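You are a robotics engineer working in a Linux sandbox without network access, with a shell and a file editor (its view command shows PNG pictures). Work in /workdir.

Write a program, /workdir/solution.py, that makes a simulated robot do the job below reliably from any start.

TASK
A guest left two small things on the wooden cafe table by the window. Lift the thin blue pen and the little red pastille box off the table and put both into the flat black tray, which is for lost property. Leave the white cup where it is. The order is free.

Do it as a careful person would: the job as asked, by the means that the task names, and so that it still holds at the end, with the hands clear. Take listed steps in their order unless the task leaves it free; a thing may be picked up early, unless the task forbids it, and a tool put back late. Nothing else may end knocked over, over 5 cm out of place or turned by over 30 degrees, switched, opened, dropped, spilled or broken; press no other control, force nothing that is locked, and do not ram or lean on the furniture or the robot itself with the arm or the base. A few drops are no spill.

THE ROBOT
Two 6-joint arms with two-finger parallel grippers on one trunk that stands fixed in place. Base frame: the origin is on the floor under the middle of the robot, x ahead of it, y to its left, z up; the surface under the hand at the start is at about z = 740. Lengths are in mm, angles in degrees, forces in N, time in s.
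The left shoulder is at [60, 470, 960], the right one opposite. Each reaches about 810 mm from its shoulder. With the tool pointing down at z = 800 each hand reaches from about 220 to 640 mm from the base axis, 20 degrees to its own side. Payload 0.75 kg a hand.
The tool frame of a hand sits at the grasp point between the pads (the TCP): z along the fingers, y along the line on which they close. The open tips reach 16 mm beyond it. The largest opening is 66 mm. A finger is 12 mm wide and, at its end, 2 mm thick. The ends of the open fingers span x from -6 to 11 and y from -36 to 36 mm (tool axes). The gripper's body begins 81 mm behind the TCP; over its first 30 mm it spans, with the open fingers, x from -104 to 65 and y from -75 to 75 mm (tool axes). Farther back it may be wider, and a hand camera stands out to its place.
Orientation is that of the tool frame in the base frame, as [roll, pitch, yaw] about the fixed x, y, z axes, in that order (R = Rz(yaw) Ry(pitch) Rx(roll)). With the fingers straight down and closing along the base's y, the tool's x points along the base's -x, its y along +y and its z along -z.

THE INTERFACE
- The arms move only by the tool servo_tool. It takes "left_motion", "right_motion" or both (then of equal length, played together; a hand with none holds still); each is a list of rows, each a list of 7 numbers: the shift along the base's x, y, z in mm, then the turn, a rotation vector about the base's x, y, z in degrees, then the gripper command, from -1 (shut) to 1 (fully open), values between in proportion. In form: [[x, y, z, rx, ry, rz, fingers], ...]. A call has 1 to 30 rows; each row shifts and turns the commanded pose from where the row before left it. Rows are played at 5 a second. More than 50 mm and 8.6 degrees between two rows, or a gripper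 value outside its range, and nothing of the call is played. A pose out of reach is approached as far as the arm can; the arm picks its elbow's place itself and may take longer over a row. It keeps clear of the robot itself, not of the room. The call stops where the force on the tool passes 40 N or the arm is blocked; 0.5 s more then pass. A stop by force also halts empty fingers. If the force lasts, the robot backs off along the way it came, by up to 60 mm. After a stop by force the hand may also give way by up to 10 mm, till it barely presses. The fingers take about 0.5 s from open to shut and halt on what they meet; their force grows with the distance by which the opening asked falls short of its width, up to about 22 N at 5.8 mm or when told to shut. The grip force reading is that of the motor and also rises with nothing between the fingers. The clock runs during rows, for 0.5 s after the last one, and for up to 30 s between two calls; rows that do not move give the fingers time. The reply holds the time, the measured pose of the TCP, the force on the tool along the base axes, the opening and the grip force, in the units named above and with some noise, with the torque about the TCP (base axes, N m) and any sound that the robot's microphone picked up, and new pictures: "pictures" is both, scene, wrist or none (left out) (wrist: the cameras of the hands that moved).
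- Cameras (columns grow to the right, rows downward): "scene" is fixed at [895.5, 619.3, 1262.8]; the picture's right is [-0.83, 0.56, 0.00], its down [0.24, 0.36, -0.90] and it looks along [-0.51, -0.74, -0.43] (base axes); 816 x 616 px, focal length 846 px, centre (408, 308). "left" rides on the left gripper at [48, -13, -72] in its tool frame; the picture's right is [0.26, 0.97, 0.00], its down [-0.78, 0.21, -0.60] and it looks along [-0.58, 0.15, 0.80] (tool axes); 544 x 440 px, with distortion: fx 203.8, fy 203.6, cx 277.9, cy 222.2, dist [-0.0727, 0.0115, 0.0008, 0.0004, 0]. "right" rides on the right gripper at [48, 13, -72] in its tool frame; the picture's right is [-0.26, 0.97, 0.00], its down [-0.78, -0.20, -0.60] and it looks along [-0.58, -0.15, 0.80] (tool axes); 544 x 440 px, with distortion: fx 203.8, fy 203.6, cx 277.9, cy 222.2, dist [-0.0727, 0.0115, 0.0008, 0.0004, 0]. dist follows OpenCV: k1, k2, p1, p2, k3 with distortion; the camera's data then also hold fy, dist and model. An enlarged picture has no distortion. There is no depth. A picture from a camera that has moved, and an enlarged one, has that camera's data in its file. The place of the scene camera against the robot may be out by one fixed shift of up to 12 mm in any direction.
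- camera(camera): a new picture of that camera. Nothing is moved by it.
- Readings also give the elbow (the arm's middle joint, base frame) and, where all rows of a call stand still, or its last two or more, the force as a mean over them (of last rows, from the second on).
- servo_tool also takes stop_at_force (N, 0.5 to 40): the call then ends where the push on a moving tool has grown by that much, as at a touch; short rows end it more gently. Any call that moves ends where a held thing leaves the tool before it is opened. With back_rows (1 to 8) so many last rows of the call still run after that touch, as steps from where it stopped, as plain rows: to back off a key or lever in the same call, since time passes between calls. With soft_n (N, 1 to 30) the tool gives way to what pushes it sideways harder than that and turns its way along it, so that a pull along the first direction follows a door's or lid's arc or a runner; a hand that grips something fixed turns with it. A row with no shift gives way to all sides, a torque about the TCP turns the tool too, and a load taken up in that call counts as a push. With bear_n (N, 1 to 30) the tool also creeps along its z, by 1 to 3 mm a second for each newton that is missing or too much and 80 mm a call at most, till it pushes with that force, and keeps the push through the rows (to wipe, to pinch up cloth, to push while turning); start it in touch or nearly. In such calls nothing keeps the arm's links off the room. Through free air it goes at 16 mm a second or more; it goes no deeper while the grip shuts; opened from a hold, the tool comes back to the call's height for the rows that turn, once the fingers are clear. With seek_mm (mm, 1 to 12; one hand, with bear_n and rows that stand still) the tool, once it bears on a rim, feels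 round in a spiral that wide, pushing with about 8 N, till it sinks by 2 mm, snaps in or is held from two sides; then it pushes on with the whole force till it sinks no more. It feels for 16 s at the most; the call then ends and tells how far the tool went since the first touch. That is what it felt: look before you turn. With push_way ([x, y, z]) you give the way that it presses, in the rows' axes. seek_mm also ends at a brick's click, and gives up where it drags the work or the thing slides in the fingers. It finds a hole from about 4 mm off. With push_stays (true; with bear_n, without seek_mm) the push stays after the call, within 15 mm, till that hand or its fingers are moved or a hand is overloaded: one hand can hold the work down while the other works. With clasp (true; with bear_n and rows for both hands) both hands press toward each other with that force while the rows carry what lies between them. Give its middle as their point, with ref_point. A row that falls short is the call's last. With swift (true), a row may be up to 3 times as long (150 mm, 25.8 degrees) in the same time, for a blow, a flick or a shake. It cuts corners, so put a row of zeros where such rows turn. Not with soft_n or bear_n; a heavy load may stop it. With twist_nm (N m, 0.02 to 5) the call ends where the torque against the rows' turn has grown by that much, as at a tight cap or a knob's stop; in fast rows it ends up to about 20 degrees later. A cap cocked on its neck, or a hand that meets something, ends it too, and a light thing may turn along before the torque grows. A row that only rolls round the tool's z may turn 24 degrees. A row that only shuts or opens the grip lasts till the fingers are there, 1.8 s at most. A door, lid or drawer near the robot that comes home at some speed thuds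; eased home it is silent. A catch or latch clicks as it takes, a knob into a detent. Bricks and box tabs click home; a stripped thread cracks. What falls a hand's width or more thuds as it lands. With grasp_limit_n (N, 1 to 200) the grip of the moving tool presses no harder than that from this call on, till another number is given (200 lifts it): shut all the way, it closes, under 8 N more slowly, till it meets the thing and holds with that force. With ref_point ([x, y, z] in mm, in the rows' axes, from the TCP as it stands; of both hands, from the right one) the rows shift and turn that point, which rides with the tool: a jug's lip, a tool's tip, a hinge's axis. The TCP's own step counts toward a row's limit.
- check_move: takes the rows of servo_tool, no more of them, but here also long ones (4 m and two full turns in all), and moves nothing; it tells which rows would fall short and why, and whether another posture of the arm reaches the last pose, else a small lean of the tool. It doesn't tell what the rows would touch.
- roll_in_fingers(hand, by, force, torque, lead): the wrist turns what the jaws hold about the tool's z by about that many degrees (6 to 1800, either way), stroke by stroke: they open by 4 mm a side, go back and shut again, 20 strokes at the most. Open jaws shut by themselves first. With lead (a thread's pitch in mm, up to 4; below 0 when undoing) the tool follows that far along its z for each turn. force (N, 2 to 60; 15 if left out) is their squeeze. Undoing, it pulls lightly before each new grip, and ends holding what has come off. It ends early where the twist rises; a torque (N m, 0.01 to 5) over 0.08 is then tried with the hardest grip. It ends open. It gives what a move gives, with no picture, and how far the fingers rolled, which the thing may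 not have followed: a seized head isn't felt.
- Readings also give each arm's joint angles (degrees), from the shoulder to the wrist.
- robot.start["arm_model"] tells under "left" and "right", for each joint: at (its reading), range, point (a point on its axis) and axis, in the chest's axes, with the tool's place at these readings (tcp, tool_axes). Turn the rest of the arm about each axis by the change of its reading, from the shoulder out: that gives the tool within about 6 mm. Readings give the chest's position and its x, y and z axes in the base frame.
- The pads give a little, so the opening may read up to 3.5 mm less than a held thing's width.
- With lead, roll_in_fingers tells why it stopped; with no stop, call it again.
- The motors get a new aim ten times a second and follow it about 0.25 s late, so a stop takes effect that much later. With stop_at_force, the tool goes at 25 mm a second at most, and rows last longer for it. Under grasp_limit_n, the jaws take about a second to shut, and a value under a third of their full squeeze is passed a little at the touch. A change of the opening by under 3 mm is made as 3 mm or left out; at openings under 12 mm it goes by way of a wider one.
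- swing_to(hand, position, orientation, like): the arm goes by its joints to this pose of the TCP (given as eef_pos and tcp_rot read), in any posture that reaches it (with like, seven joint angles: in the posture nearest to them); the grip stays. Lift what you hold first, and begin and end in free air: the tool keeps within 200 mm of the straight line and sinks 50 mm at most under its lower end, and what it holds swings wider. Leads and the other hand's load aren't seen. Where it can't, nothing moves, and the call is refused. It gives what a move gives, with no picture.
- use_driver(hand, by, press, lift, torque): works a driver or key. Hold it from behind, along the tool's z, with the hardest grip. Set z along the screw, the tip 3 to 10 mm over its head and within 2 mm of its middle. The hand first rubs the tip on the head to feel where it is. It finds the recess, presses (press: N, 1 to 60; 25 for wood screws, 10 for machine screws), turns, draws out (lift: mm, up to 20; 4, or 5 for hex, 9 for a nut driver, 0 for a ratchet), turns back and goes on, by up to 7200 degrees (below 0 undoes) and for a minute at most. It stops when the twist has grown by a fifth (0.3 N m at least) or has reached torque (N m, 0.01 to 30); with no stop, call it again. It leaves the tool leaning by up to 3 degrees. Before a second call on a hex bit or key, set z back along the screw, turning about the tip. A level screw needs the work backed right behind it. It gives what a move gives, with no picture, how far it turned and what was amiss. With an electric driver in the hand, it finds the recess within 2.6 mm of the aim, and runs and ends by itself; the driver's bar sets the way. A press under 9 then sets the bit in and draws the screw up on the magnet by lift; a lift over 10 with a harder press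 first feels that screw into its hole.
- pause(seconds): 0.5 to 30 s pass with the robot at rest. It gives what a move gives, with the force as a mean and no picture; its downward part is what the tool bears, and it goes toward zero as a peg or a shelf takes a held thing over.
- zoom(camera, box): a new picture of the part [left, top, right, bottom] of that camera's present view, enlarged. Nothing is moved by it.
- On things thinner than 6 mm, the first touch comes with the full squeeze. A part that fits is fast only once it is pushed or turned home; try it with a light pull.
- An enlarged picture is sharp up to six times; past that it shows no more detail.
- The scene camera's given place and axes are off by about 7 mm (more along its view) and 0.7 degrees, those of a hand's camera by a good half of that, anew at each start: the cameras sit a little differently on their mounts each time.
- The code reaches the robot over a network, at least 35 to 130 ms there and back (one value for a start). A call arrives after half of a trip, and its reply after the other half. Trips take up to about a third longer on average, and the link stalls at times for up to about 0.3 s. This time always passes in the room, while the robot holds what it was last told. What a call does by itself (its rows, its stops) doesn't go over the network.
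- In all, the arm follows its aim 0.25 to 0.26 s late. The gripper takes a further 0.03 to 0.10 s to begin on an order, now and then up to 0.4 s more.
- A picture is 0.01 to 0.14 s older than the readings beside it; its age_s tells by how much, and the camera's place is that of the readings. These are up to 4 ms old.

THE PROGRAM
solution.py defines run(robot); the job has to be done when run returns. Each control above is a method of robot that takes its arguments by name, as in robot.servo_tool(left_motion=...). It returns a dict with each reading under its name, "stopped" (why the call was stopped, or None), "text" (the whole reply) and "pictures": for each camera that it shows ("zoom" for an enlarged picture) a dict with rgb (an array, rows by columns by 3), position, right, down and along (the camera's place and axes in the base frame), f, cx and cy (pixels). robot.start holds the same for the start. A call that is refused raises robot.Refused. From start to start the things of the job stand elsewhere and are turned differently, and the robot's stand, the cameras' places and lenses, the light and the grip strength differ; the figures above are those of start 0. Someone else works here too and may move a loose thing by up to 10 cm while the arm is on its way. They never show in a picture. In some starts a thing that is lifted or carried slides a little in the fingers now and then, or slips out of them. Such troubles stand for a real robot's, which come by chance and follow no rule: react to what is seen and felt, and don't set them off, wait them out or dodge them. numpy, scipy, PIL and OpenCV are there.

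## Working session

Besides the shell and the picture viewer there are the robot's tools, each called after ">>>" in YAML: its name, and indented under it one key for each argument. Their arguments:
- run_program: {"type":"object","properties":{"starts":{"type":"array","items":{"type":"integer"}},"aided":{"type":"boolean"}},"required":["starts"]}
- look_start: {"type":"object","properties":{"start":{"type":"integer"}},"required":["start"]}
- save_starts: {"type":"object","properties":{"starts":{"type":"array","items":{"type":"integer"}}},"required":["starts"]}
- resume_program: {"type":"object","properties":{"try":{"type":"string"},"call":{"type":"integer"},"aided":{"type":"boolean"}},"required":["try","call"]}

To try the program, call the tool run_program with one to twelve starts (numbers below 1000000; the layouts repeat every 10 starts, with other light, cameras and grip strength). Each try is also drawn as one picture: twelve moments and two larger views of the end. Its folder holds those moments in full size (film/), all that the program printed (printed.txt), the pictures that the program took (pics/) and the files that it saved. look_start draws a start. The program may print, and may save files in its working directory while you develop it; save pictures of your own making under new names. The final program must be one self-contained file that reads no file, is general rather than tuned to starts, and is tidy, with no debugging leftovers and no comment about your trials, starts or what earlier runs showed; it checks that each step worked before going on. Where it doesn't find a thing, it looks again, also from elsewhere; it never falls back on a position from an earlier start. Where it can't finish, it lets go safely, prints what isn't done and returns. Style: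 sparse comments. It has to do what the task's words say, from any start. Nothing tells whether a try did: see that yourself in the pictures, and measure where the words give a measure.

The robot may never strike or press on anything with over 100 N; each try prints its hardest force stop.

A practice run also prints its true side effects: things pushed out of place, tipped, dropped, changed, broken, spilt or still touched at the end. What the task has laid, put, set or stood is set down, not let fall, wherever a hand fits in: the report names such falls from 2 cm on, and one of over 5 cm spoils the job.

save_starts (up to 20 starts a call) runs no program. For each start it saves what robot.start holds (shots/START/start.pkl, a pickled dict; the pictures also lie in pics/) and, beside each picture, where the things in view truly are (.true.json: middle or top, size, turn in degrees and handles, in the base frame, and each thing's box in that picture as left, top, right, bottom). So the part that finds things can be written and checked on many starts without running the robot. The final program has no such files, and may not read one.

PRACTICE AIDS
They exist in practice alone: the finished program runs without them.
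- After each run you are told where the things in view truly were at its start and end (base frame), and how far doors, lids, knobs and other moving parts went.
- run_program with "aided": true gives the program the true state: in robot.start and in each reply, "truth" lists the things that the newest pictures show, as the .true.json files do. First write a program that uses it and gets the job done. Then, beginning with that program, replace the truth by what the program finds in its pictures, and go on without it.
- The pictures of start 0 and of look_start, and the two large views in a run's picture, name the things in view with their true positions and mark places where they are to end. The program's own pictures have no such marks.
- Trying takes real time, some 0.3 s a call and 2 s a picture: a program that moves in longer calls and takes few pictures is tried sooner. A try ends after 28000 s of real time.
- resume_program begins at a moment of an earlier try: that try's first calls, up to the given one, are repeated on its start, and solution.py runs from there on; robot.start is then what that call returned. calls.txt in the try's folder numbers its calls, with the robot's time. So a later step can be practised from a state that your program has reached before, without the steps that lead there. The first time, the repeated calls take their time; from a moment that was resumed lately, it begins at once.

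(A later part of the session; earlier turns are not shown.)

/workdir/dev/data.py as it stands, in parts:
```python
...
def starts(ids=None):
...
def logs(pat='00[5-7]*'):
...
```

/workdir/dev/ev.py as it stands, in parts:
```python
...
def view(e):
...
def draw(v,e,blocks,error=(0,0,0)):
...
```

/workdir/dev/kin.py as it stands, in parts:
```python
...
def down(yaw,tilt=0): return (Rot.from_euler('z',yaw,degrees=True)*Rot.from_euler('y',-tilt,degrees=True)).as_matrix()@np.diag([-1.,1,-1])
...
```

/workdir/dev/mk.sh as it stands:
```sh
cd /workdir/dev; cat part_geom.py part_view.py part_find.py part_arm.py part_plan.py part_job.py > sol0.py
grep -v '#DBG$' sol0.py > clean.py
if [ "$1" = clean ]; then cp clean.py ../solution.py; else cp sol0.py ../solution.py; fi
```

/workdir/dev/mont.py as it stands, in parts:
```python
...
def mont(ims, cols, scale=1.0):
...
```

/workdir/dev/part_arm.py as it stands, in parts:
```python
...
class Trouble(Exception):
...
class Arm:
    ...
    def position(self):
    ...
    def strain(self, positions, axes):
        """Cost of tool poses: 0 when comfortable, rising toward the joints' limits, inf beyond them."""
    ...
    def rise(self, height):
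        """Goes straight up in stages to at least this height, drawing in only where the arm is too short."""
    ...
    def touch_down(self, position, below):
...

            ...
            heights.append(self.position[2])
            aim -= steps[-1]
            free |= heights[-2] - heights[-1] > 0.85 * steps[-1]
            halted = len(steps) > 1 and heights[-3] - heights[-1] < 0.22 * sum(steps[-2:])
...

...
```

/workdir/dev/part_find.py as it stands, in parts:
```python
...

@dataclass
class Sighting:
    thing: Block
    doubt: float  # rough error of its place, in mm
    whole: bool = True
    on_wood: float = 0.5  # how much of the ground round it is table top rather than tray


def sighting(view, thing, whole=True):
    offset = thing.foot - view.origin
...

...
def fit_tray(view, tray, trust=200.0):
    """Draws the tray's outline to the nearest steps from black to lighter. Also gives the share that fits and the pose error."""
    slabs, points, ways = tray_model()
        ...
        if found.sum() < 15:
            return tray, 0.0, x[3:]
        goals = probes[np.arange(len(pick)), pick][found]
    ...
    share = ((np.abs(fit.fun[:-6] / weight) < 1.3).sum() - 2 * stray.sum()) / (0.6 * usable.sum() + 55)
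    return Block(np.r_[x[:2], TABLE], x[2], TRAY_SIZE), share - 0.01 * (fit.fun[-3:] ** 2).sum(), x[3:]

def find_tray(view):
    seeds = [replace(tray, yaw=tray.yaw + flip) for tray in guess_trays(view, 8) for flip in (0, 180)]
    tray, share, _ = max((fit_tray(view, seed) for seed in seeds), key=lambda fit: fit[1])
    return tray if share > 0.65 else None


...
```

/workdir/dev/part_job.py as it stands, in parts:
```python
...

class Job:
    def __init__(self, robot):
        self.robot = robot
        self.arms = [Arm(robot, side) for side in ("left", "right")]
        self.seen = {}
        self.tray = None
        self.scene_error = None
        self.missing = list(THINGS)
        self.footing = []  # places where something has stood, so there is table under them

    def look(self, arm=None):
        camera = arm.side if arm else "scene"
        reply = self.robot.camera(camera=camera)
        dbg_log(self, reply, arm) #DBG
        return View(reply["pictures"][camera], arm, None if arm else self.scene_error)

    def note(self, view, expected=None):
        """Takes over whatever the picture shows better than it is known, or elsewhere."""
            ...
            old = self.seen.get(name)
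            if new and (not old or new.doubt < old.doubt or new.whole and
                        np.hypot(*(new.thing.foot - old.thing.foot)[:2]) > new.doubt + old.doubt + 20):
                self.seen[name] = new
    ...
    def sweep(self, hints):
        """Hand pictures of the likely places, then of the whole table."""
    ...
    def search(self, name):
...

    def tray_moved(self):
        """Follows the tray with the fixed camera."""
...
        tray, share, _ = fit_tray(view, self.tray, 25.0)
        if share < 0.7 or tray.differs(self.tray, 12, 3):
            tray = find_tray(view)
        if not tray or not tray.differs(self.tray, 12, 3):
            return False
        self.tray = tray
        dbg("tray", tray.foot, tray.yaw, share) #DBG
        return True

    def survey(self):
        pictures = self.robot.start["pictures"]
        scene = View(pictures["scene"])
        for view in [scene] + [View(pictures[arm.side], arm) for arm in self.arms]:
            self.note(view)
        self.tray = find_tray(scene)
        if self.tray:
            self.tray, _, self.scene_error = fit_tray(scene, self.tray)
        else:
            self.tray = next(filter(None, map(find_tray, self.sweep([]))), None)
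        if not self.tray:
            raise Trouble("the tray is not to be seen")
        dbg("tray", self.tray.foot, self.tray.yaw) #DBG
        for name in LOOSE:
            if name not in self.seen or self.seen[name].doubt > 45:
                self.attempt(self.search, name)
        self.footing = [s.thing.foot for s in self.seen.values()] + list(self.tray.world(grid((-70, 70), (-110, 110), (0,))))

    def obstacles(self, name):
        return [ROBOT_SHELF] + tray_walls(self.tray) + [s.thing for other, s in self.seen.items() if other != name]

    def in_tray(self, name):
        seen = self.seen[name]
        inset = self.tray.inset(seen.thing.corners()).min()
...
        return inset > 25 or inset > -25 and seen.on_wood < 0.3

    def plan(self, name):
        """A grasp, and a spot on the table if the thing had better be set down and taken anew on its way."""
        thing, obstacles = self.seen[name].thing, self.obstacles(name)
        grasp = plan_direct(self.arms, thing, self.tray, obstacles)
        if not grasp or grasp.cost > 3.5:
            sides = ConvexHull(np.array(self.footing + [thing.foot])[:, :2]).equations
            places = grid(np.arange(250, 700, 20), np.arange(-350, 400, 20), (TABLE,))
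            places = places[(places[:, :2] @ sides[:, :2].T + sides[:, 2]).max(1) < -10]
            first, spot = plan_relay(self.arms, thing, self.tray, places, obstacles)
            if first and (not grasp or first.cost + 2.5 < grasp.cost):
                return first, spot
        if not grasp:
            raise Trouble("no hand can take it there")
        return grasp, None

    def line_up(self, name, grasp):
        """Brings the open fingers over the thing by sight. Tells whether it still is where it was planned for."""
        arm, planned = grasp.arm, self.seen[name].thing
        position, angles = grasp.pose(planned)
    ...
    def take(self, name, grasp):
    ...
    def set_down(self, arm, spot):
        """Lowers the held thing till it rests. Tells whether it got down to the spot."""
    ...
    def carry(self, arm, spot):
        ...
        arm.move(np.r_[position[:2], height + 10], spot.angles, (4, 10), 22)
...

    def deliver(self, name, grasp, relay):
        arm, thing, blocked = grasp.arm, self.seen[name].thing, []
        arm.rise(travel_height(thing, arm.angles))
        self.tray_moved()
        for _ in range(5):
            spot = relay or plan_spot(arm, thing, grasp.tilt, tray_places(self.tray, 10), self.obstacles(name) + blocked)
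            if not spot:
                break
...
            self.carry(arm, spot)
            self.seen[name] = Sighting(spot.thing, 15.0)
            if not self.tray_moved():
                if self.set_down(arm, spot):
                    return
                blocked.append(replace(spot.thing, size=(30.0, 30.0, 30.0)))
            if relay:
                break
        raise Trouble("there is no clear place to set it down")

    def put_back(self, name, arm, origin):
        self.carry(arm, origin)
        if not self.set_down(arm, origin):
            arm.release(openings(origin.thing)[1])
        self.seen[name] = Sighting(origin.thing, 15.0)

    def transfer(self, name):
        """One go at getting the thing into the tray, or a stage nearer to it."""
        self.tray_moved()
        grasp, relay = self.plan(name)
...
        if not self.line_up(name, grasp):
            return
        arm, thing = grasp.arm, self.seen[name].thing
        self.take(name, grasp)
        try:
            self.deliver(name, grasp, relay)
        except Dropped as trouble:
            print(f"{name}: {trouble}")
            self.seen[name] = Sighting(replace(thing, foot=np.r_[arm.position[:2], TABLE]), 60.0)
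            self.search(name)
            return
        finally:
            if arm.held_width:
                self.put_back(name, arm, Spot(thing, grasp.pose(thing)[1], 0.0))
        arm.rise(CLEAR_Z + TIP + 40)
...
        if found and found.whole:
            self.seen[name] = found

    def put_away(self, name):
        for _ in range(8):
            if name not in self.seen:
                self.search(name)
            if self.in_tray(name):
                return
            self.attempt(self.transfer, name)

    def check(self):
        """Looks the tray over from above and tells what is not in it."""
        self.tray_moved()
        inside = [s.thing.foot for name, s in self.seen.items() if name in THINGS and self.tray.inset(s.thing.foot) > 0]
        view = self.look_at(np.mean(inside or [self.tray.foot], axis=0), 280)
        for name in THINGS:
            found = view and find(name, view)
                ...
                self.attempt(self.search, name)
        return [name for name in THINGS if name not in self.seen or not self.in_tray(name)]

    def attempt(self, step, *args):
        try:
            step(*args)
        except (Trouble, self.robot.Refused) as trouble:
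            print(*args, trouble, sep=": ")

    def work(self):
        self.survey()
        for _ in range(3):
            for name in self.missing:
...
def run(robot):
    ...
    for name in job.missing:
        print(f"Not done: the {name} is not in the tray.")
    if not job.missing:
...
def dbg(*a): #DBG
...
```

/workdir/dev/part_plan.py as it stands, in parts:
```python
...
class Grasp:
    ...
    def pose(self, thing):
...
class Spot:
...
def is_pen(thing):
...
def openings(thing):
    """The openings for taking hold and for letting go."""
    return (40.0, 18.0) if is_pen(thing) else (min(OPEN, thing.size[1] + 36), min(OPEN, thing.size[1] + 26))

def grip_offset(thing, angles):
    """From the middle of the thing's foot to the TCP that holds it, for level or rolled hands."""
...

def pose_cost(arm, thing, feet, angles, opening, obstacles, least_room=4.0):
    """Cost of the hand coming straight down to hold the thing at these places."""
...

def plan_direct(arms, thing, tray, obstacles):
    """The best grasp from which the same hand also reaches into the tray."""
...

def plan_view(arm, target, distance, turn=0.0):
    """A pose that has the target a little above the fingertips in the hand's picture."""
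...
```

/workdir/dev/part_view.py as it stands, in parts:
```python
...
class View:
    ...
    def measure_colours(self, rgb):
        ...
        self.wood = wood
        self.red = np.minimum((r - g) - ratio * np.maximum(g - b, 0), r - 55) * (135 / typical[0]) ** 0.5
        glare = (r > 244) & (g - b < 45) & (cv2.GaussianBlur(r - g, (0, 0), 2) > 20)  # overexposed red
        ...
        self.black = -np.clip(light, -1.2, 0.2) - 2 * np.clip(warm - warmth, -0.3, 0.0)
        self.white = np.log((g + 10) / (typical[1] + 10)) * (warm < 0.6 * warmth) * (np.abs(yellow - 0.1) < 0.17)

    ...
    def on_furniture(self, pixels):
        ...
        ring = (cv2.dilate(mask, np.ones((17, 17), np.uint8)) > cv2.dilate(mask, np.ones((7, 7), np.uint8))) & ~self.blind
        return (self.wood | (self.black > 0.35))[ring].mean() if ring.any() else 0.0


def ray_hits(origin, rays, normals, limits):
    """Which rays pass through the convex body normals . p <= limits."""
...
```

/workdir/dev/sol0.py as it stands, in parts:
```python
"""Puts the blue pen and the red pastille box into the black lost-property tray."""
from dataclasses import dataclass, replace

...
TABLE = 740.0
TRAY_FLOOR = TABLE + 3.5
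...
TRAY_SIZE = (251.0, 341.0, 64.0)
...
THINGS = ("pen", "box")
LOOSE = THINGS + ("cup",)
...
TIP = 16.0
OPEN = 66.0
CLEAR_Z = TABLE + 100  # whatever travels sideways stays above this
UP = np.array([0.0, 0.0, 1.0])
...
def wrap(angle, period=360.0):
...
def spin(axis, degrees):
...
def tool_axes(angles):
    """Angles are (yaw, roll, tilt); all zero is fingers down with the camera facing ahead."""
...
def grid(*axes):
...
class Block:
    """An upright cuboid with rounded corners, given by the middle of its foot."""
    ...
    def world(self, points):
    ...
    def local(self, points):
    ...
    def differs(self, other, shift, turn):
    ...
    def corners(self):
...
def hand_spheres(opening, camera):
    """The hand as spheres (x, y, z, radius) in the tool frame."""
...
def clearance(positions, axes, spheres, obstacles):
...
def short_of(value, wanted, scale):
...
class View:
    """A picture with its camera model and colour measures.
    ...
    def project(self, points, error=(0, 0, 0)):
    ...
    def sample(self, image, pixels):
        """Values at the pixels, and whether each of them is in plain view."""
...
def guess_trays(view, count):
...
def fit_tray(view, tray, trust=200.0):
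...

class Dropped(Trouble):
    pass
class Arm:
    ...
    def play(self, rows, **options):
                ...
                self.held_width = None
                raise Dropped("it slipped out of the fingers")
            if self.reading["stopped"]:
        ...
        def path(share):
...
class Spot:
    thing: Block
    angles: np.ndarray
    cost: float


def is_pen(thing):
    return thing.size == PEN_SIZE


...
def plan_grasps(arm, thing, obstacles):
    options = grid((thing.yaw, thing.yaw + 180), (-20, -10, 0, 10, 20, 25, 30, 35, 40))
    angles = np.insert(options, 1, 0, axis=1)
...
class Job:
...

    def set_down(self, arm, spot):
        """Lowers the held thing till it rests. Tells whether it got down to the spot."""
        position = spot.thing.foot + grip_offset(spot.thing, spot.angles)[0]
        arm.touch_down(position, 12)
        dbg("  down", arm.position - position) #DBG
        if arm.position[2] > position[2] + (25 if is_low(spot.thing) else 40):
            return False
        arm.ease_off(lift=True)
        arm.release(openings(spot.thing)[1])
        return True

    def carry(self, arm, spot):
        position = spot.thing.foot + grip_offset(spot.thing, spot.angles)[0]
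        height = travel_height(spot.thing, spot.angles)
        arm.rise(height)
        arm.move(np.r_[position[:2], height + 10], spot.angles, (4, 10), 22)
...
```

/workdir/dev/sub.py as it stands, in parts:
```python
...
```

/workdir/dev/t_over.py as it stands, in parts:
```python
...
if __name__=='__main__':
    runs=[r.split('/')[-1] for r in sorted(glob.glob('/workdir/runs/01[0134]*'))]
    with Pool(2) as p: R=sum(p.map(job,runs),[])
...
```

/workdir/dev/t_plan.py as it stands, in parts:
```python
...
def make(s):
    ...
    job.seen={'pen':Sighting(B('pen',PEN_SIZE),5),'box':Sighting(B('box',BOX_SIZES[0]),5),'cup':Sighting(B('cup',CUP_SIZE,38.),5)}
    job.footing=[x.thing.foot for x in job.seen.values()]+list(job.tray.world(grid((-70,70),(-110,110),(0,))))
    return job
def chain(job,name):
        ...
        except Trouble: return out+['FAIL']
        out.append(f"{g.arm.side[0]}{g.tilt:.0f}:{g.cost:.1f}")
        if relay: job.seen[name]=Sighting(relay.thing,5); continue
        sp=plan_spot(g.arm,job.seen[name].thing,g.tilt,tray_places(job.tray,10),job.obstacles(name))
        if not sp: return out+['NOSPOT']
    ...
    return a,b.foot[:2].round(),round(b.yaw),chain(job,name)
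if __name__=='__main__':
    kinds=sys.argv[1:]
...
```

```bash
cd /workdir/dev && python3 - <<'E'
from sub import sub
sub('part_view.py',
('''        self.red = np.minimum(''','''        self.red = np.minimum('''),
('''        self.white = np.log(''','''        self.furniture = wood | (self.black > 0.35) | (span_of(table) & (warm > 0.1) & (yellow > 0.05) & (warm > 0.7 * yellow))
        self.white = np.log('''),
('return (self.wood | (self.black > 0.35))[ring].mean()','return self.furniture[ring].mean()'),
('''def ray_hits(''','''def span_of(mask):
    """The convex hull of a mask's solid parts; it takes in the pale sheen on the table."""
    solid = cv2.findNonZero(cv2.erode(mask.astype(np.uint8), np.ones((11, 11), np.uint8)))
    hull = np.zeros(mask.shape, np.uint8)
    if solid is not None:
        cv2.fillConvexPoly(hull, cv2.convexHull(solid), 1)
    return cv2.dilate(hull, np.ones((21, 21), np.uint8)) > 0


def ray_hits('''))
E
sh mk.sh; cat > t_find.py <<'E'
from ev import *
from multiprocessing import Pool
def job(src):
    out=[]; last=None
    for e in (starts([src]) if isinstance(src,int) else logs(src)):
        if e['side']=='scene' and e['tag']!='start': continue
        if e['side']!='scene' and e['width']<23 and not e['tag'].endswith(('left','transfer')): continue
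        if last is not None and e['run']=='014_start38' and int(e['name'].split('_')[1])>12 and 'box' not in e['tag']: continue
        last=e; v=view(e)
        for n in LOOSE:
            s=find(n,v); t=e['T'].get(n)
            d=s and t and np.hypot(*(s.thing.foot[:2]-t['centre'][:2]))
            out.append((e['name'],e['side']=='scene',e['tag'],n,n in e['seen'],s and (round(d or 0),round(s.doubt),s.whole,round(float(s.on_wood),2))))
    return out
if __name__=='__main__':
    ids=sorted(int(os.path.basename(d)) for d in glob.glob('/workdir/shots/*'))
    runs=[r.split('/')[-1] for p in sys.argv[1:] for r in sorted(glob.glob('/workdir/runs/'+p))]
    with Pool(2) as p: R=sum(p.map(job,ids+runs,1),[])
    pickle.dump(R,open('R.pkl','wb'))
    for n in LOOSE:
        Q=[r for r in R if r[3]==n]
        print(n,'scene found',np.mean([bool(r[5]) for r in Q if r[1]]).round(2),'wrist',np.mean([bool(r[5]) for r in Q if not r[1] and r[4]]).round(2))
        print('  FP',[(r[0],r[5][:3]) for r in Q if r[5] and r[5][0]>r[5][1]*1.3+25])
        print('  FN',[r[0] for r in Q if not r[5] and r[2].startswith(n) and r[2].endswith(('h1','h2','line_up'))])
    print('no sighting at start', [(s,n) for s in ids for n in LOOSE if not any(r[5] for r in R if r[0].startswith(f's{s}_') and r[3]==n)])
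E
time OMP_NUM_THREADS=1 python3 t_find.py '01[0134]*'
cat > t_look.py <<'E'
from ev import *
from multiprocessing import Pool
def job(run):
    e=[e for e in logs(run) if e['side']!='scene'][-1]
    if not e.get('tray') or not e['tag'].endswith(('view','look_at')): return []
    t=e['T']['tray']; tt=Block(np.r_[t['centre'][:2],TABLE],t['yaw'],TRAY_SIZE); tr=Block(e['tray'][0],e['tray'][1],TRAY_SIZE)
    v=view(e); f=fit_tray(v,tr,20.); seeds=[replace(g,yaw=g.yaw+fl) for g in guess_trays(v,8) for fl in (0,180)]; b=max((fit_tray(v,g) for g in seeds),key=lambda f:f[1])
    return [(e['name'],(tr.foot-tt.foot)[:2],(f[0].foot-tt.foot)[:2],round(f[1],2),(b[0].foot-tt.foot)[:2],round(wrap(b[0].yaw-tt.yaw)),round(b[1],2))]
if __name__=='__main__':
    runs=[r.split('/')[-1] for r in sorted(glob.glob('/workdir/runs/01[0134]*'))]
    with Pool(2) as p: R=sum(p.map(job,runs),[])
    for r in R: print(*r)
E
OMP_NUM_THREADS=1 python3 t_look.py
```

```text
pen scene found 0.91 wrist 0.7
  FP [('14s46_16_box_line_up', (371, 222, False))]
  FN ['14s36_57_pen_line_up']
box scene found 0.96 wrist 0.73
  FP [('s0_scene', (98, 43, np.True_)), ('s10_scene', (279, 93, np.True_)), ('s13_scene', (187, 63, np.False_)), ('s36_scene', (150, 94, np.False_)), ('s38_scene', (142, 66, np.True_)), ('s100_scene', (171, 95, np.False_)), ('s110_scene', (94, 42, np.False_)), ('s130_scene', (119, 49, np.True_)), ('s140_scene', (133, 55, np.False_)), ('14s34_6_pen_line_up', (107, 42, np.False_))]
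  FN []
cup scene found 0.22 wrist 0.27
  FP [('s100_scene', (308, 59, True)), ('s109_scene', (154, 38, True)), ('11s4_30_view', (113, 45, True)), ('14s34_1_pen_line_up', (118, 65, True)), ('14s36_59__look_at', (309, 61, True)), ('14s37_3_pen_take', (253, 45, True))]
  FN []
no sighting at start [(6, 'cup'), (16, 'cup'), (32, 'cup'), (36, 'cup'), (106, 'cup'), (111, 'cup'), (116, 'cup'), (118, 'cup'), (121, 'cup'), (126, 'cup'), (127, 'cup'), (129, 'cup'), (132, 'cup'), (136, 'cup'), (142, 'cup')]
10s0_35_view [-7.5 -7.4] [28.2  3.7] 0.77 [7.2 6.3] -1 0.87
10s3_23_view [15.9  7.6] [27.  12.8] 0.62 [13.4 11.9] 0 0.73
10s5_39_view [ 6.2 -1.3] [ 5.8 -1.2] 0.89 [ 5.8 -1.1] 2 0.89
11s1_48_view [14.8  3.4] [27.5 -1.2] 0.76 [26.6  1. ] 179 0.77
11s4_30_view [18.8  8. ] [-3.5 -4.2] 0.94 [-12.9  -2.1] -7 0.83
11s5_25_view [ 6.3 -2.3] [-0.1 -7.1] 0.8 [-0.3 -7.2] 2 0.79
11s7_21_view [-7.9  4.4] [14.4 10.5] 0.78 [15.8  9.4] 2 0.78
11s8_17_view [ 11.9 -11.2] [ 15.3 -14.9] 0.66 [ 2.3 -1.6] 4 0.8
13s21_17_view [1.9 7.5] [ 7.7 -2.8] 0.85 [29.4 -0.2] 179 0.81
13s22_21_view [-0.2 -8.5] [-11.5   5.7] 0.79 [-12.3   5.8] 4 0.79
13s26_35_view [6.2 6.7] [-7.1  5.5] 0.85 [-7.2  5.5] 1 0.86
13s29_19_view [ 15.6 -14.1] [24.3 -3.4] 0.78 [24.4 -2.8] 2 0.8
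14s26_19__look_at [6.2 6.7] [-6.1  9.7] 0.83 [-11.   12.6] 2 0.98
14s30_48__look_at [12.4  4.3] [13.2  6.7] 0.76 [11.8  6. ] -179 0.83
14s31_20__look_at [ 3.  25.2] [33.2 -6.5] 0.8 [34.3 -7.5] -2 0.83
14s32_23__look_at [-27.1   4. ] [-2.3 12.3] 1.01 [-1.9 12.8] 3 1.01
14s33_20__look_at [ 9.1 -2.6] [9.4 7.8] 0.78 [8.9 8.4] -1 0.78
14s34_31__look_at [-3.2 12.9] [ 19.3 -10.5] 0.7 [ 21.  -10.2] 173 0.81
14s35_52__look_at [81.7  3.4] [54.2 -1.1] 0.45 [11.  11.9] -179 0.51
14s36_70__look_at [1.  6.3] [ 0.8 -0.9] 0.95 [ 0.8 -1.2] 1 0.95
14s37_18__look_at [-0.  -7.5] [15.3 15.4] 0.68 [15.  16.2] 1 0.68
14s38_115__look_at [  2.4 -10.3] [ 9.3 20.3] 0.78 [11.4 25.6] 3 0.9
14s39_17__look_at [ 9.3 -6.9] [-7.4 -7.4] 0.89 [-8.7 -6.8] -5 0.89
14s46_25__look_at [  5.5 -19.9] [ 9.9 -0.9] 0.74 [-2.6  1.1] 2 0.81
real	0m42.979s
user	1m21.799s
sys	0m1.369s
```

```bash
cd /workdir/dev && python3 - <<'E'
from ev import *
want={'s100_scene':'cup','s109_scene':'cup','11s4_30_view':'cup','14s34_1_pen_line_up':'cup','14s36_59__look_at':'cup','14s37_3_pen_take':'cup','14s36_57_pen_line_up':'pen','s0_scene':'box','s130_scene':'box'}
import itertools
ims=[]
for e in itertools.chain(starts([100,109,0,130]),logs('011_start4'),logs('014_start3[467]')):
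    if e['name'] in want:
        v=view(e); s=find(want[e['name']],v); ims.append(draw(v,e,[s.thing] if s else []))
cv2.imwrite('m1.png',mont(ims,3,.85))
E
```

```text
(no output)
```

View /workdir/dev/m1.png

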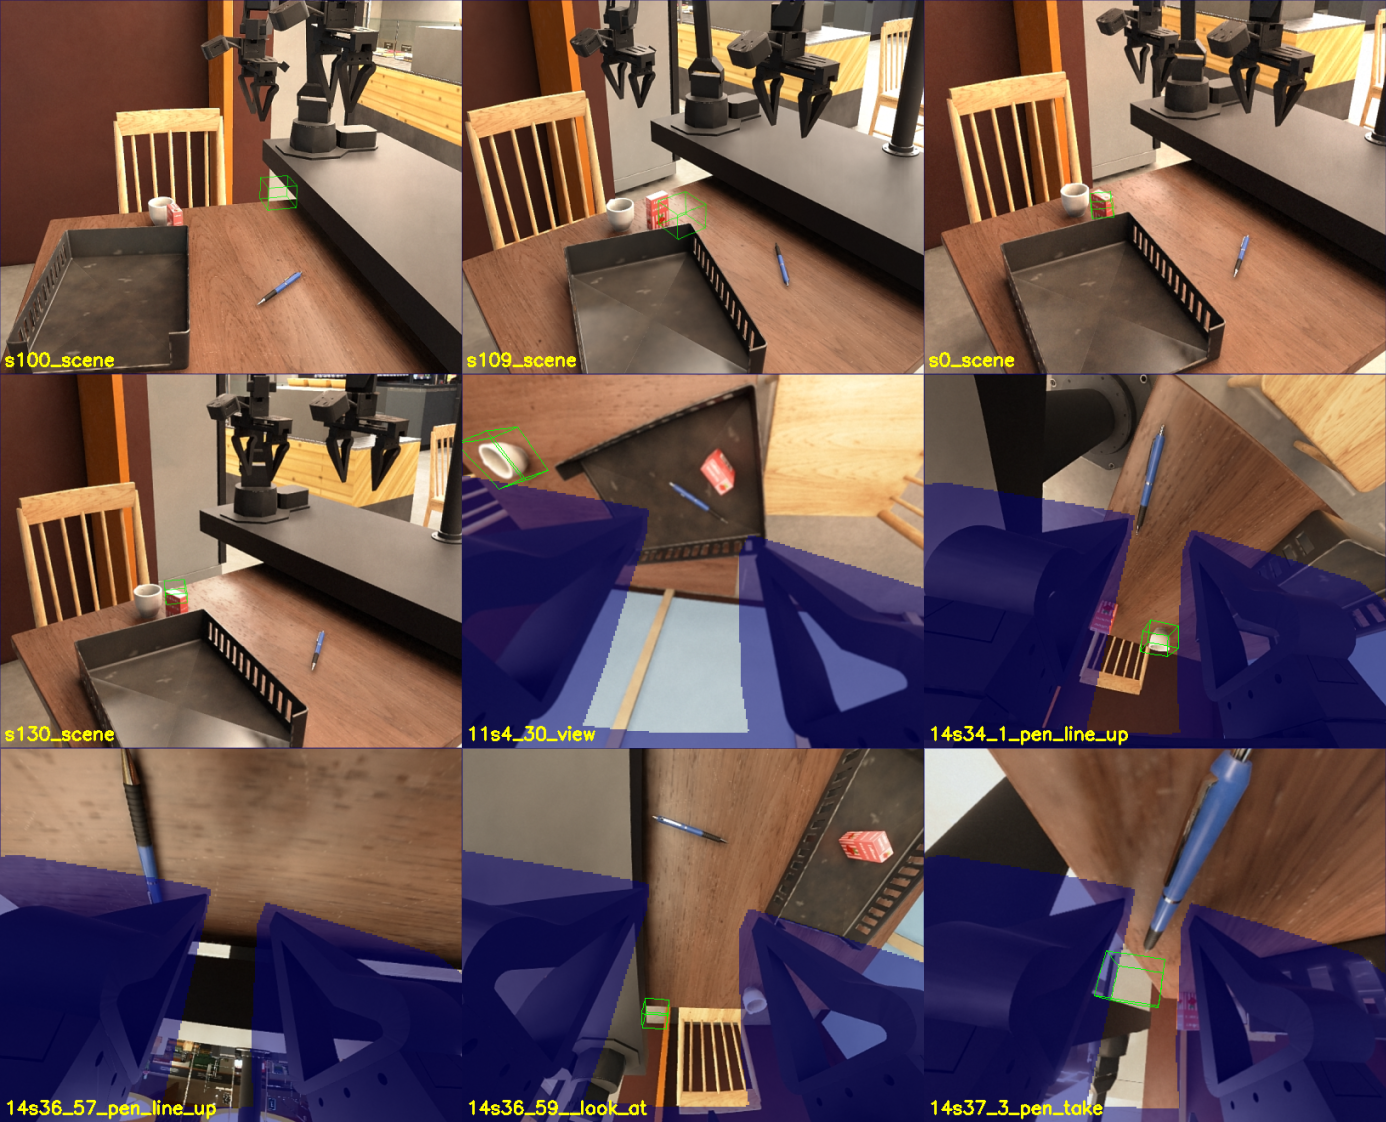

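```bash
cd /workdir/dev && python3 - <<'E'
from sub import sub
sub('part_find.py',
('''def sighting(view''','''@dataclass
class TrayFit:
    tray: Block
    share: float  # roughly, how much of the outline is borne out
    error: np.ndarray  # the camera's pose error


def sighting(view'''),
('''    """Draws the tray's outline to the nearest steps from black to lighter. Also gives the share that fits and the pose error."""''',
 '''    """Draws the tray's outline to the nearest steps from black to lighter, by about trust mm at most."""'''),
('            return tray, 0.0, x[3:]','            return TrayFit(tray, 0.0, x[3:])'),
('    return Block(np.r_[x[:2], TABLE], x[2], TRAY_SIZE), share - 0.01 * (fit.fun[-3:] ** 2).sum(), x[3:]',
 '    return TrayFit(Block(np.r_[x[:2], TABLE], x[2], TRAY_SIZE), share - 0.01 * (fit.fun[-3:] ** 2).sum(), x[3:])'),
('''    tray, share, _ = max((fit_tray(view, seed) for seed in seeds), key=lambda fit: fit[1])
    return tray if share > 0.65 else None
''','''    return max((fit_tray(view, seed) for seed in seeds), key=lambda fit: fit.share)
'''))
s=open('part_plan.py').read()
a=s.index('def pose_cost'); b=s.index('def plan_view')
s=s[:a]+'''def crowding(room, wanted, scale, tight):
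    """Cost of having less room than wanted. Obstacles are drawn oversize, so a slight overlap is a last resort."""
    return np.where(room > tight - 19, short_of(room, wanted, scale) + short_of(room, tight, 5), np.inf)


def pose_cost(arm, thing, feet, angles, opening, obstacles):
    """Cost of the hand coming straight down to hold the thing at these places."""
    axes = tool_axes(angles)
    positions = feet + grip_offset(thing, angles)
    cost = arm.strain(positions, axes) + 0.5 * arm.strain(positions + 70 * UP, axes)
    keep = np.flatnonzero(np.isfinite(cost))
    for first in range(0, len(keep), 4000):
        part = keep[first:first + 4000]
        cost[part] += crowding(clearance(positions[part], axes[part], hand_spheres(opening, arm.camera), obstacles), 32, 13, 4)
    return cost


def plan_grasps(arms, thing, obstacles, tried):
    """All feasible grasps, the best first; those like the ones already tried in vain are put back."""
    options = grid((thing.yaw, thing.yaw + 180), (-20, -10, 0, 10, 20, 25, 30, 35, 40, 45))
    grasps = []
    for arm in arms:
        costs = pose_cost(arm, thing, thing.foot, np.insert(options, 1, 0, axis=1), openings(thing)[0], obstacles)
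        for (yaw, tilt), cost in zip(options, costs):
            cost += (tilt / (25 if is_pen(thing) else 35)) ** 2 + 0.3 * (tilt < 0) + 0.5 * max(tilt - 40, 0)
            cost += 2 * sum(t.arm is arm and abs(t.tilt - tilt) <= 5 and abs(wrap(t.yaw - yaw)) < 45 for t in tried)
            if np.isfinite(cost):
                grasps.append(Grasp(arm, yaw, tilt, cost))
    return sorted(grasps, key=lambda g: g.cost)


def plan_spot(arm, thing, tilt, feet, obstacles, extra=None):
    """The best of these places, with the hand's turn, to set the held thing down."""
    rolls = (-24, -16, -8, 0, 8, 16, 24) if is_pen(thing) else (0,)
    turns = grid(np.arange(-120, 121, 15), rolls, (tilt,))
    turns[:, 0] += arm.bearing(feet.mean(0))
    feet, angles = np.repeat(feet, len(turns), 0), np.tile(turns, (len(feet), 1))
    body = np.array([(s * (thing.size[0] - thing.size[1]) / 2, 0, 5, 0.65 * thing.size[1]) for s in (-1, -0.5, 0, 0.5, 1)])
    cost = crowding(clearance(feet, spin(2, angles[:, 0]), body, obstacles), 45, 17, 14)
    keep = np.isfinite(cost)
    if not keep.any():
        return None
    feet, angles = feet[keep], angles[keep]
    cost = cost[keep] + pose_cost(arm, thing, feet, angles, openings(thing)[1], obstacles)
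    cost += (angles[:, 1] / 25) ** 2 + 0.1 * ((angles[:, 0] - arm.bearing(feet)) / 90) ** 2
    if extra:
        cost += extra(feet, angles)
    best = np.argmin(cost)
    if not np.isfinite(cost[best]):
        return None
    return Spot(Block(feet[best], angles[best, 0], thing.size), angles[best], cost[best])


def tray_places(tray, step):
    a, b = (step * np.arange(-n, n + 1) for n in (np.array(tray.size[:2]) / 2 - 24) // step)
    return tray.world(grid(a, b, (TRAY_FLOOR - tray.foot[2],)))


def plan_direct(grasps, thing, tray, obstacles):
    """The best grasp from which the same hand also reaches into the tray."""
    best, spots = None, {}
    for grasp in grasps:
        if best and grasp.cost > best.cost:
            break
        key = grasp.arm, grasp.tilt
        if key not in spots:
            spots[key] = plan_spot(grasp.arm, thing, grasp.tilt, tray_places(tray, 16), obstacles)
        if spots[key] and (not best or grasp.cost + spots[key].cost < best.cost):
            best = replace(grasp, cost=grasp.cost + spots[key].cost)
    return best


def plan_relay(grasps, arms, thing, tray, places, obstacles):
    """A grasp and a place on the table from which a second grasp gets the thing into the tray."""
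    onward = [(plan_spot(arm, thing, tilt, tray_places(tray, 16), obstacles), arm, tilt)
              for arm in arms for tilt in (0, 10, 20, 30, 40)]
    onward = [(spot.cost + (tilt / 30) ** 2, arm, tilt) for spot, arm, tilt in onward if spot]
    if not onward or not len(places):
        return None, None
    last_leg, taker, tilt = min(onward, key=lambda o: o[0])
    obstacles = obstacles + [tray]

    def second_grasp(feet, angles):
        bearing = taker.bearing(feet)
        turned = np.c_[bearing + wrap(angles[:, 0] - bearing, 180), 0 * bearing, 0 * bearing + tilt]
        cost = pose_cost(taker, thing, feet, turned, openings(thing)[0], obstacles)
        return cost + ((turned[:, 0] - bearing) / 60) ** 2 + np.linalg.norm(feet - thing.foot, axis=1) / 1000

    best, best_spot = None, None
    for grasp in grasps:
        if best and grasp.cost + last_leg > best.cost - 1:
            break
        spot = plan_spot(grasp.arm, thing, grasp.tilt, places, obstacles, second_grasp)
        if spot and (not best or grasp.cost + spot.cost + last_leg < best.cost):
            best, best_spot = replace(grasp, cost=grasp.cost + spot.cost + last_leg), spot
    return best, best_spot


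'''+s[b:]
s=s.replace("min(OPEN, thing.size[1] + 26))","min(OPEN, thing.size[1] + 26))")
open('part_plan.py','w').write(s)

s=open('part_job.py').read()
def rep(a,b,new):
    global s
    i=s.index(a); j=s.index(b,i); s=s[:i]+new+s[j:]
rep('class Job:','    def look(','''class Job:
    def __init__(self, robot):
        self.robot = robot
        self.arms = [Arm(robot, side) for side in ("left", "right")]
        self.seen = {}
        self.tray = None
        self.watched = None  # the tray as the fixed camera sees it
        self.places = None  # where there is table to set things on
        self.tried = []
        self.fallen = set()
        self.missing = list(THINGS)

''')
s=s.replace('return View(reply["pictures"][camera], arm, None if arm else self.scene_error)','return View(reply["pictures"][camera], arm, self.watched.error if self.watched and not arm else None)')
s=s.replace('''new.doubt < old.doubt or new.whole and
''','''new.doubt < old.doubt or new.whole and new.doubt < 35 and
''')
rep('    def tray_moved(','    def obstacles(','''    def tray_moved(self):
        """Follows the tray with the fixed camera."""
        if not self.watched:
            return False
        view = self.look()
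        kept, anew = fit_tray(view, self.watched.tray, 25.0), find_tray(view)
        fit = anew if anew.share > kept.share + 0.12 else kept
        if fit.share < 0.5 or not fit.tray.differs(self.watched.tray, 15, 4):
            return False
        self.tray = self.watched.tray = fit.tray
        dbg("tray moved", fit) #DBG
        return True

    def tray_corrected(self, arm):
        """Measures the tray against the hand that hovers over it. Tells whether that changed anything."""
        fit = fit_tray(self.look(arm), self.tray, 20.0)
        dbg("  corr", fit.tray.foot - self.tray.foot, round(fit.tray.yaw - self.tray.yaw, 1), round(fit.share, 2)) #DBG
        if fit.share < 0.23 or not fit.tray.differs(self.tray, 6, 3):
            return False
        self.tray = fit.tray
        return True

    def survey(self):
        pictures = self.robot.start["pictures"]
        scene = View(pictures["scene"])
        for arm in self.arms:
            self.note(View(pictures[arm.side], arm))
        fit = find_tray(scene)
        if fit.share > 0.5:
            self.watched = fit
        else:
            fit = next((f for f in map(find_tray, self.sweep([fit.tray.foot])) if f.share > 0.65), None)
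        if not fit:
            raise Trouble("the tray is not to be seen")
        self.tray = fit.tray
        dbg("tray", fit) #DBG
        for name in LOOSE:
            if name not in self.seen or self.seen[name].doubt > 45:
                self.attempt(self.search, name)
        self.places = table_places(scene, [s.thing for s in self.seen.values()], self.tray)

''')
rep('    def in_tray(','    def line_up(','''    def in_tray(self, name):
        seen = self.seen[name]
        inset = self.tray.inset(seen.thing.corners()).min()
        if inset > -60: dbg("in_tray", name, round(inset), round(seen.on_wood, 2)) #DBG
        return inset > 25 and seen.on_wood < 0.8 or inset > -25 and seen.on_wood < 0.3

    def done(self, name):
        return name in self.seen and name not in self.fallen and self.in_tray(name)

    def plan(self, name):
        """A grasp, and a spot on the table if the thing had better be set down and taken anew on its way."""
        thing, obstacles = self.seen[name].thing, self.obstacles(name)
        grasps = plan_grasps(self.arms, thing, obstacles, [g for at, g in self.tried if not at.differs(thing, 25, 15)])
        grasp, relay = plan_direct(grasps, thing, self.tray, obstacles), None
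        if not grasp or grasp.cost > 3.5:
            first, spot = plan_relay(grasps, self.arms, thing, self.tray, self.places, obstacles)
            if first and (not grasp or first.cost + 2.5 < grasp.cost):
                grasp, relay = first, spot
        if not grasp:
            raise Trouble("no hand can take it there")
        self.tried.append((thing, grasp))
        return grasp, relay

''')
s=s.replace('''        self.look(arm) #DBG
''','')
rep('    def deliver(','    def put_back(','''    def deliver(self, name, grasp, relay):
        arm, thing = grasp.arm, self.seen[name].thing
        spot, blocked, measured = relay, [], bool(relay)

        def change(feet, angles):
            if not spot:
                return 0.0
            return np.linalg.norm(feet - spot.thing.foot, axis=1) / 100 + np.abs(angles[:, 0] - spot.angles[0]) / 60

        for _ in range(1 if relay else 6):
            spot = relay or plan_spot(arm, thing, grasp.tilt, tray_places(self.tray, 8), self.obstacles(name) + blocked, change)
            if not spot:
                break
            dbg("  spot", spot.thing.foot, self.tray.local(spot.thing.foot), spot.angles, round(spot.cost, 1)) #DBG
            self.carry(arm, spot)
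            if self.tray_moved():
                measured = False
            elif not measured and self.tray_corrected(arm):
                measured = True
            elif self.set_down(arm, spot):
                self.seen[name] = Sighting(spot.thing, 15.0)
                return
            else:
                blocked.append(replace(spot.thing, size=(30.0, 30.0, 30.0)))
        raise Trouble("there is no clear place to set it down")

''')
rep('    def transfer(','    def check(','''    def transfer(self, name):
        """One go at getting the thing into the tray, or a stage nearer to it."""
        self.tray_moved()
        grasp, relay = self.plan(name)
        dbg(name, grasp.arm.side, self.seen[name].thing.foot, round(grasp.yaw), grasp.tilt, round(grasp.cost, 1), self.seen[name].thing.size, relay is not None) #DBG
        if not self.line_up(name, grasp):
            return
        arm, thing = grasp.arm, self.seen[name].thing
        self.take(name, grasp)
        self.tried.clear()
        try:
            try:
                self.deliver(name, grasp, relay)
            finally:
                if arm.held_width:
                    self.put_back(name, arm, Spot(thing, grasp.pose(thing)[1], 0.0))
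        except Dropped:
            self.fallen.add(name)
            self.seen[name] = Sighting(replace(thing, foot=np.r_[arm.position[:2], TABLE]), 60.0)
            raise
        self.fallen.discard(name)
        arm.rise(CLEAR_Z + TIP + 40)
        found = find(name, self.look(arm), thing)
        if found and found.whole:
            self.seen[name] = found

    def put_away(self, name):
        """What has fallen into the tray is taken up again too, to be set down properly."""
        known, troubles = name in self.seen, 0
        for _ in range(10):
            if not known:
                self.search(name)
            if self.done(name) or troubles > 3:
                return
            known = self.attempt(self.transfer, name)
            troubles += not known

''')
s=s.replace('return [name for name in THINGS if name not in self.seen or not self.in_tray(name)]','return [name for name in THINGS if not self.done(name)]')
s=s.replace('''            step(*args)
        except (Trouble, self.robot.Refused) as trouble:
            print(*args, trouble, sep=": ")
''','''            step(*args)
        except (Trouble, self.robot.Refused) as trouble:
            print(*args, trouble, sep=": ")
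            dbg(*args, trouble) #DBG
            return False
        return True
''')
s=s.replace('''        print(f"Not done: the {name} is not in the tray.")''','''        print(f"Not done: the {name} has not been set down in the tray.")''')
open('part_job.py','w').write(s)
sub('part_plan.py',('def plan_direct(','''def table_places(view, things, tray):
    """Places that show as bare table top, or lie among things that stand on it."""
    places = grid(np.arange(250, 700, 20), np.arange(-350, 400, 20), (TABLE,))
    footing = np.vstack([tray.world(grid((-70, 70), (-110, 110), (0,)))] + [thing.foot for thing in things])
    sides = ConvexHull(footing[:, :2]).equations
    among = (places[:, :2] @ sides[:, :2].T + sides[:, 2]).max(1) < -10
    patches = view.project(places[:, None] + grid((-60, 0, 60), (-60, 0, 60), (0,)))
    wood, seen = view.sample(cv2.blur(view.wood.astype(np.float32), (7, 7)), patches)
    return places[among | ((wood > 0.5) & seen).all(1)]


def plan_direct('''))
sub('part_arm.py',('''            aim -= steps[-1]
''','''            dbg("      step", round(steps[-1], 1), round(heights[-2] - heights[-1], 1), round(heights[-1] - position[2], 1), self.reading[self.side + "_wrist_force"]) #DBG
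            aim -= steps[-1]
'''))
sub('t_plan.py',("    job.footing=[x.thing.foot for x in job.seen.values()]+list(job.tray.world(grid((-70,70),(-110,110),(0,))))\n","    job.places=table_places(View(st['pictures']['scene']),[x.thing for x in job.seen.values()],job.tray)\n"),('tray_places(job.tray,10)','tray_places(job.tray,8)'),
("        out.append(f","        job.tried.clear()\n        out.append(f"))
E
sh mk.sh; time OMP_NUM_THREADS=1 python3 t_plan.py tray flat
```

```text
0 l35:3.3 / r25:3.8 | l35:4.7 / r30:4.5 | l40:6.2 / r30:4.6 | l40:9.1 / r30:4.9 | r45:18.0 / r30:8.1 l35:5.3
1 l25:4.9 / l20:2.8 | l40:6.7 / l30:3.0 | l25:9.2 / l40:6.5 | l40:12.5 / l35:5.9 | l40:23.9 / l35:10.1
2 l0:0.1 / l25:0.6 | l0:0.1 / l10:0.2 | l0:0.1 / l10:0.2 | l0:0.2 / l20:0.3 | l10:0.6 / l25:0.8
3 l10:0.7 / l30:1.1 | l20:0.9 / l35:1.5 | l20:1.4 / l30:2.2 | l25:2.4 / l40:2.7 | l30:4.9 / l30:5.1
4 l0:1.4 / r0:2.1 l10:1.9 | l0:2.0 / r0:1.2 l20:0.9 | l10:3.9 / r0:1.8 l20:1.5 | l0:5.6 / r0:3.3 l20:3.0 | l0:7.0 l35:5.9 / r0:5.7 l40:5.0
5 l10:2.6 / r20:2.2 l20:1.1 | l20:3.6 / r20:2.1 l20:1.0 | l35:5.7 / r10:4.0 l30:2.5 | l40:7.5 / r10:4.4 l30:2.9 | l-20:15.5 / r10:10.9 l40:9.4
6 l-10:1.0 / r25:1.4 l20:0.4 | l-10:1.3 / r30:1.9 l10:0.5 | l20:1.6 / l25:1.8 | l20:2.2 / l25:1.1 | l35:4.0 / l25:1.4
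7 r20:2.2 / r20:1.3 | r20:2.2 / r20:1.3 | r20:2.3 / r20:1.3 | r20:2.4 / r20:1.4 | r20:2.9 / r20:0.8
8 l30:5.6 / l25:1.4 | l35:8.0 / l30:2.5 | l25:11.3 / l35:5.5 | l-20:17.6 / l40:7.7 | l10:31.3 / l40:10.5
9 l20:1.4 / r20:0.7 | l30:2.4 / r20:0.7 | l25:3.5 / r20:0.8 | l0:2.7 r25:2.7 / r30:3.0 | l0:3.1 r30:3.2 / r30:3.9
flat 6 of 50
   (0, 'flat', 4) [ 569. -192.] 120 ['r10:14.5', 'l40:7.0']
   (1, 'flat', 0) [263.  29.] 112 ['r30:11.8', 'l20:10.4']
   (1, 'flat', 3) [292.  26.] 318 ['l20:11.1']
   (1, 'flat', 4) [251.  16.] 328 ['l20:11.5']
   (5, 'flat', 0) [471. -94.] 19 ['r35:15.3', 'l10:7.1']
   (6, 'flat', 4) [466. -56.] 355 ['FAIL']
real	3m16.107s
user	6m12.936s
sys	0m4.897s
```

```bash
cd /workdir/dev && python3 - <<'E'
from sub import sub
sub('part_plan.py',('35, 40, 45))','35, 40))'),(' + 0.5 * max(tilt - 40, 0)',''),
('''    angles: np.ndarray
    cost: float
''','''    angles: np.ndarray
    cost: float = 0.0

    @property
    def position(self):
        return self.thing.foot + grip_offset(self.thing, self.angles)[0]
'''))
sub('part_geom.py',('from dataclasses import','from contextlib import suppress\nfrom dataclasses import'))
sub('part_arm.py',('class Dropped(Trouble):','class Dropped(Exception):'),('raise Dropped("it slipped out of the fingers")','raise Dropped'))
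s=open('part_job.py').read()
def rep(a,b,new):
    global s
    i=s.index(a); j=s.index(b,i); s=s[:i]+new+s[j:]
rep('    def set_down(','    def deliver(','''    def set_down(self, arm, spot):
        """Lowers the held thing till it rests. Tells whether it got down to the spot."""
        arm.touch_down(spot.position, 12)
        dbg("  down", arm.position - spot.position) #DBG
        if arm.position[2] > spot.position[2] + (25 if is_low(spot.thing) else 40):
            return False
        arm.ease_off(lift=True)
        arm.release(openings(spot.thing)[1])
        return True

    def carry(self, arm, spot):
        height = travel_height(spot.thing, spot.angles)
        arm.rise(height)
        arm.move(np.r_[spot.position[:2], height + 10], spot.angles, (4, 10), 22)

''')
rep('    def put_back(','    def transfer(','''    def put_back(self, arm, origin):
        """Lets go where the thing was taken or, failing that, on whatever is below the hand."""
        with suppress(Trouble):
            self.carry(arm, origin)
        arm.touch_down(np.r_[arm.position[:2], origin.position[2]], 12)
        arm.ease_off(lift=True)
        arm.release(openings(origin.thing)[1])

''')
s=s.replace('self.put_back(name, arm, Spot(thing, grasp.pose(thing)[1], 0.0))','self.put_back(arm, Spot(thing, grasp.pose(thing)[1]))')
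s=s.replace('''TABLE]), 60.0)
            raise
''','''TABLE]), 60.0)
            raise Trouble("it slipped out of the fingers") from None
''')
open('part_job.py','w').write(s)
E
cat > part_inject.py <<'E'
import random
_play = Arm.play; _drops = {}
def _p(self, rows, **o):
    kind = self.held_width and (self.held_width > 14)
    if self.held_width and len(rows) > 3 and self.position[2] > 800 and not _drops.get(kind) and random.random() < 0.45:
        _drops[kind] = 1; k = random.randrange(1, len(rows)); _play(self, rows[:k], **o)
        dbg("INJECT", self.position)
        g = 2 * (self.held_width + 8) / OPEN - 1
        self.reading = self.robot.servo_tool(**{self.side + "_motion": [[0.] * 6 + [g]] * 4 + [[0.] * 6 + [-1.]] * 7})
        rows = rows[k:]
    return _play(self, rows, **o)
Arm.play = _p
E
cat > mk.sh <<'E'
cd /workdir/dev; cat part_geom.py part_view.py part_find.py part_arm.py part_plan.py part_job.py > sol0.py
grep -v '#DBG$' sol0.py > clean.py
case "$1" in clean) cp clean.py ../solution.py;; drop) cat sol0.py part_inject.py > ../solution.py;; *) cp sol0.py ../solution.py;; esac
E
sh mk.sh; python3 -c "import sol0"
```

```text
(no output)
```

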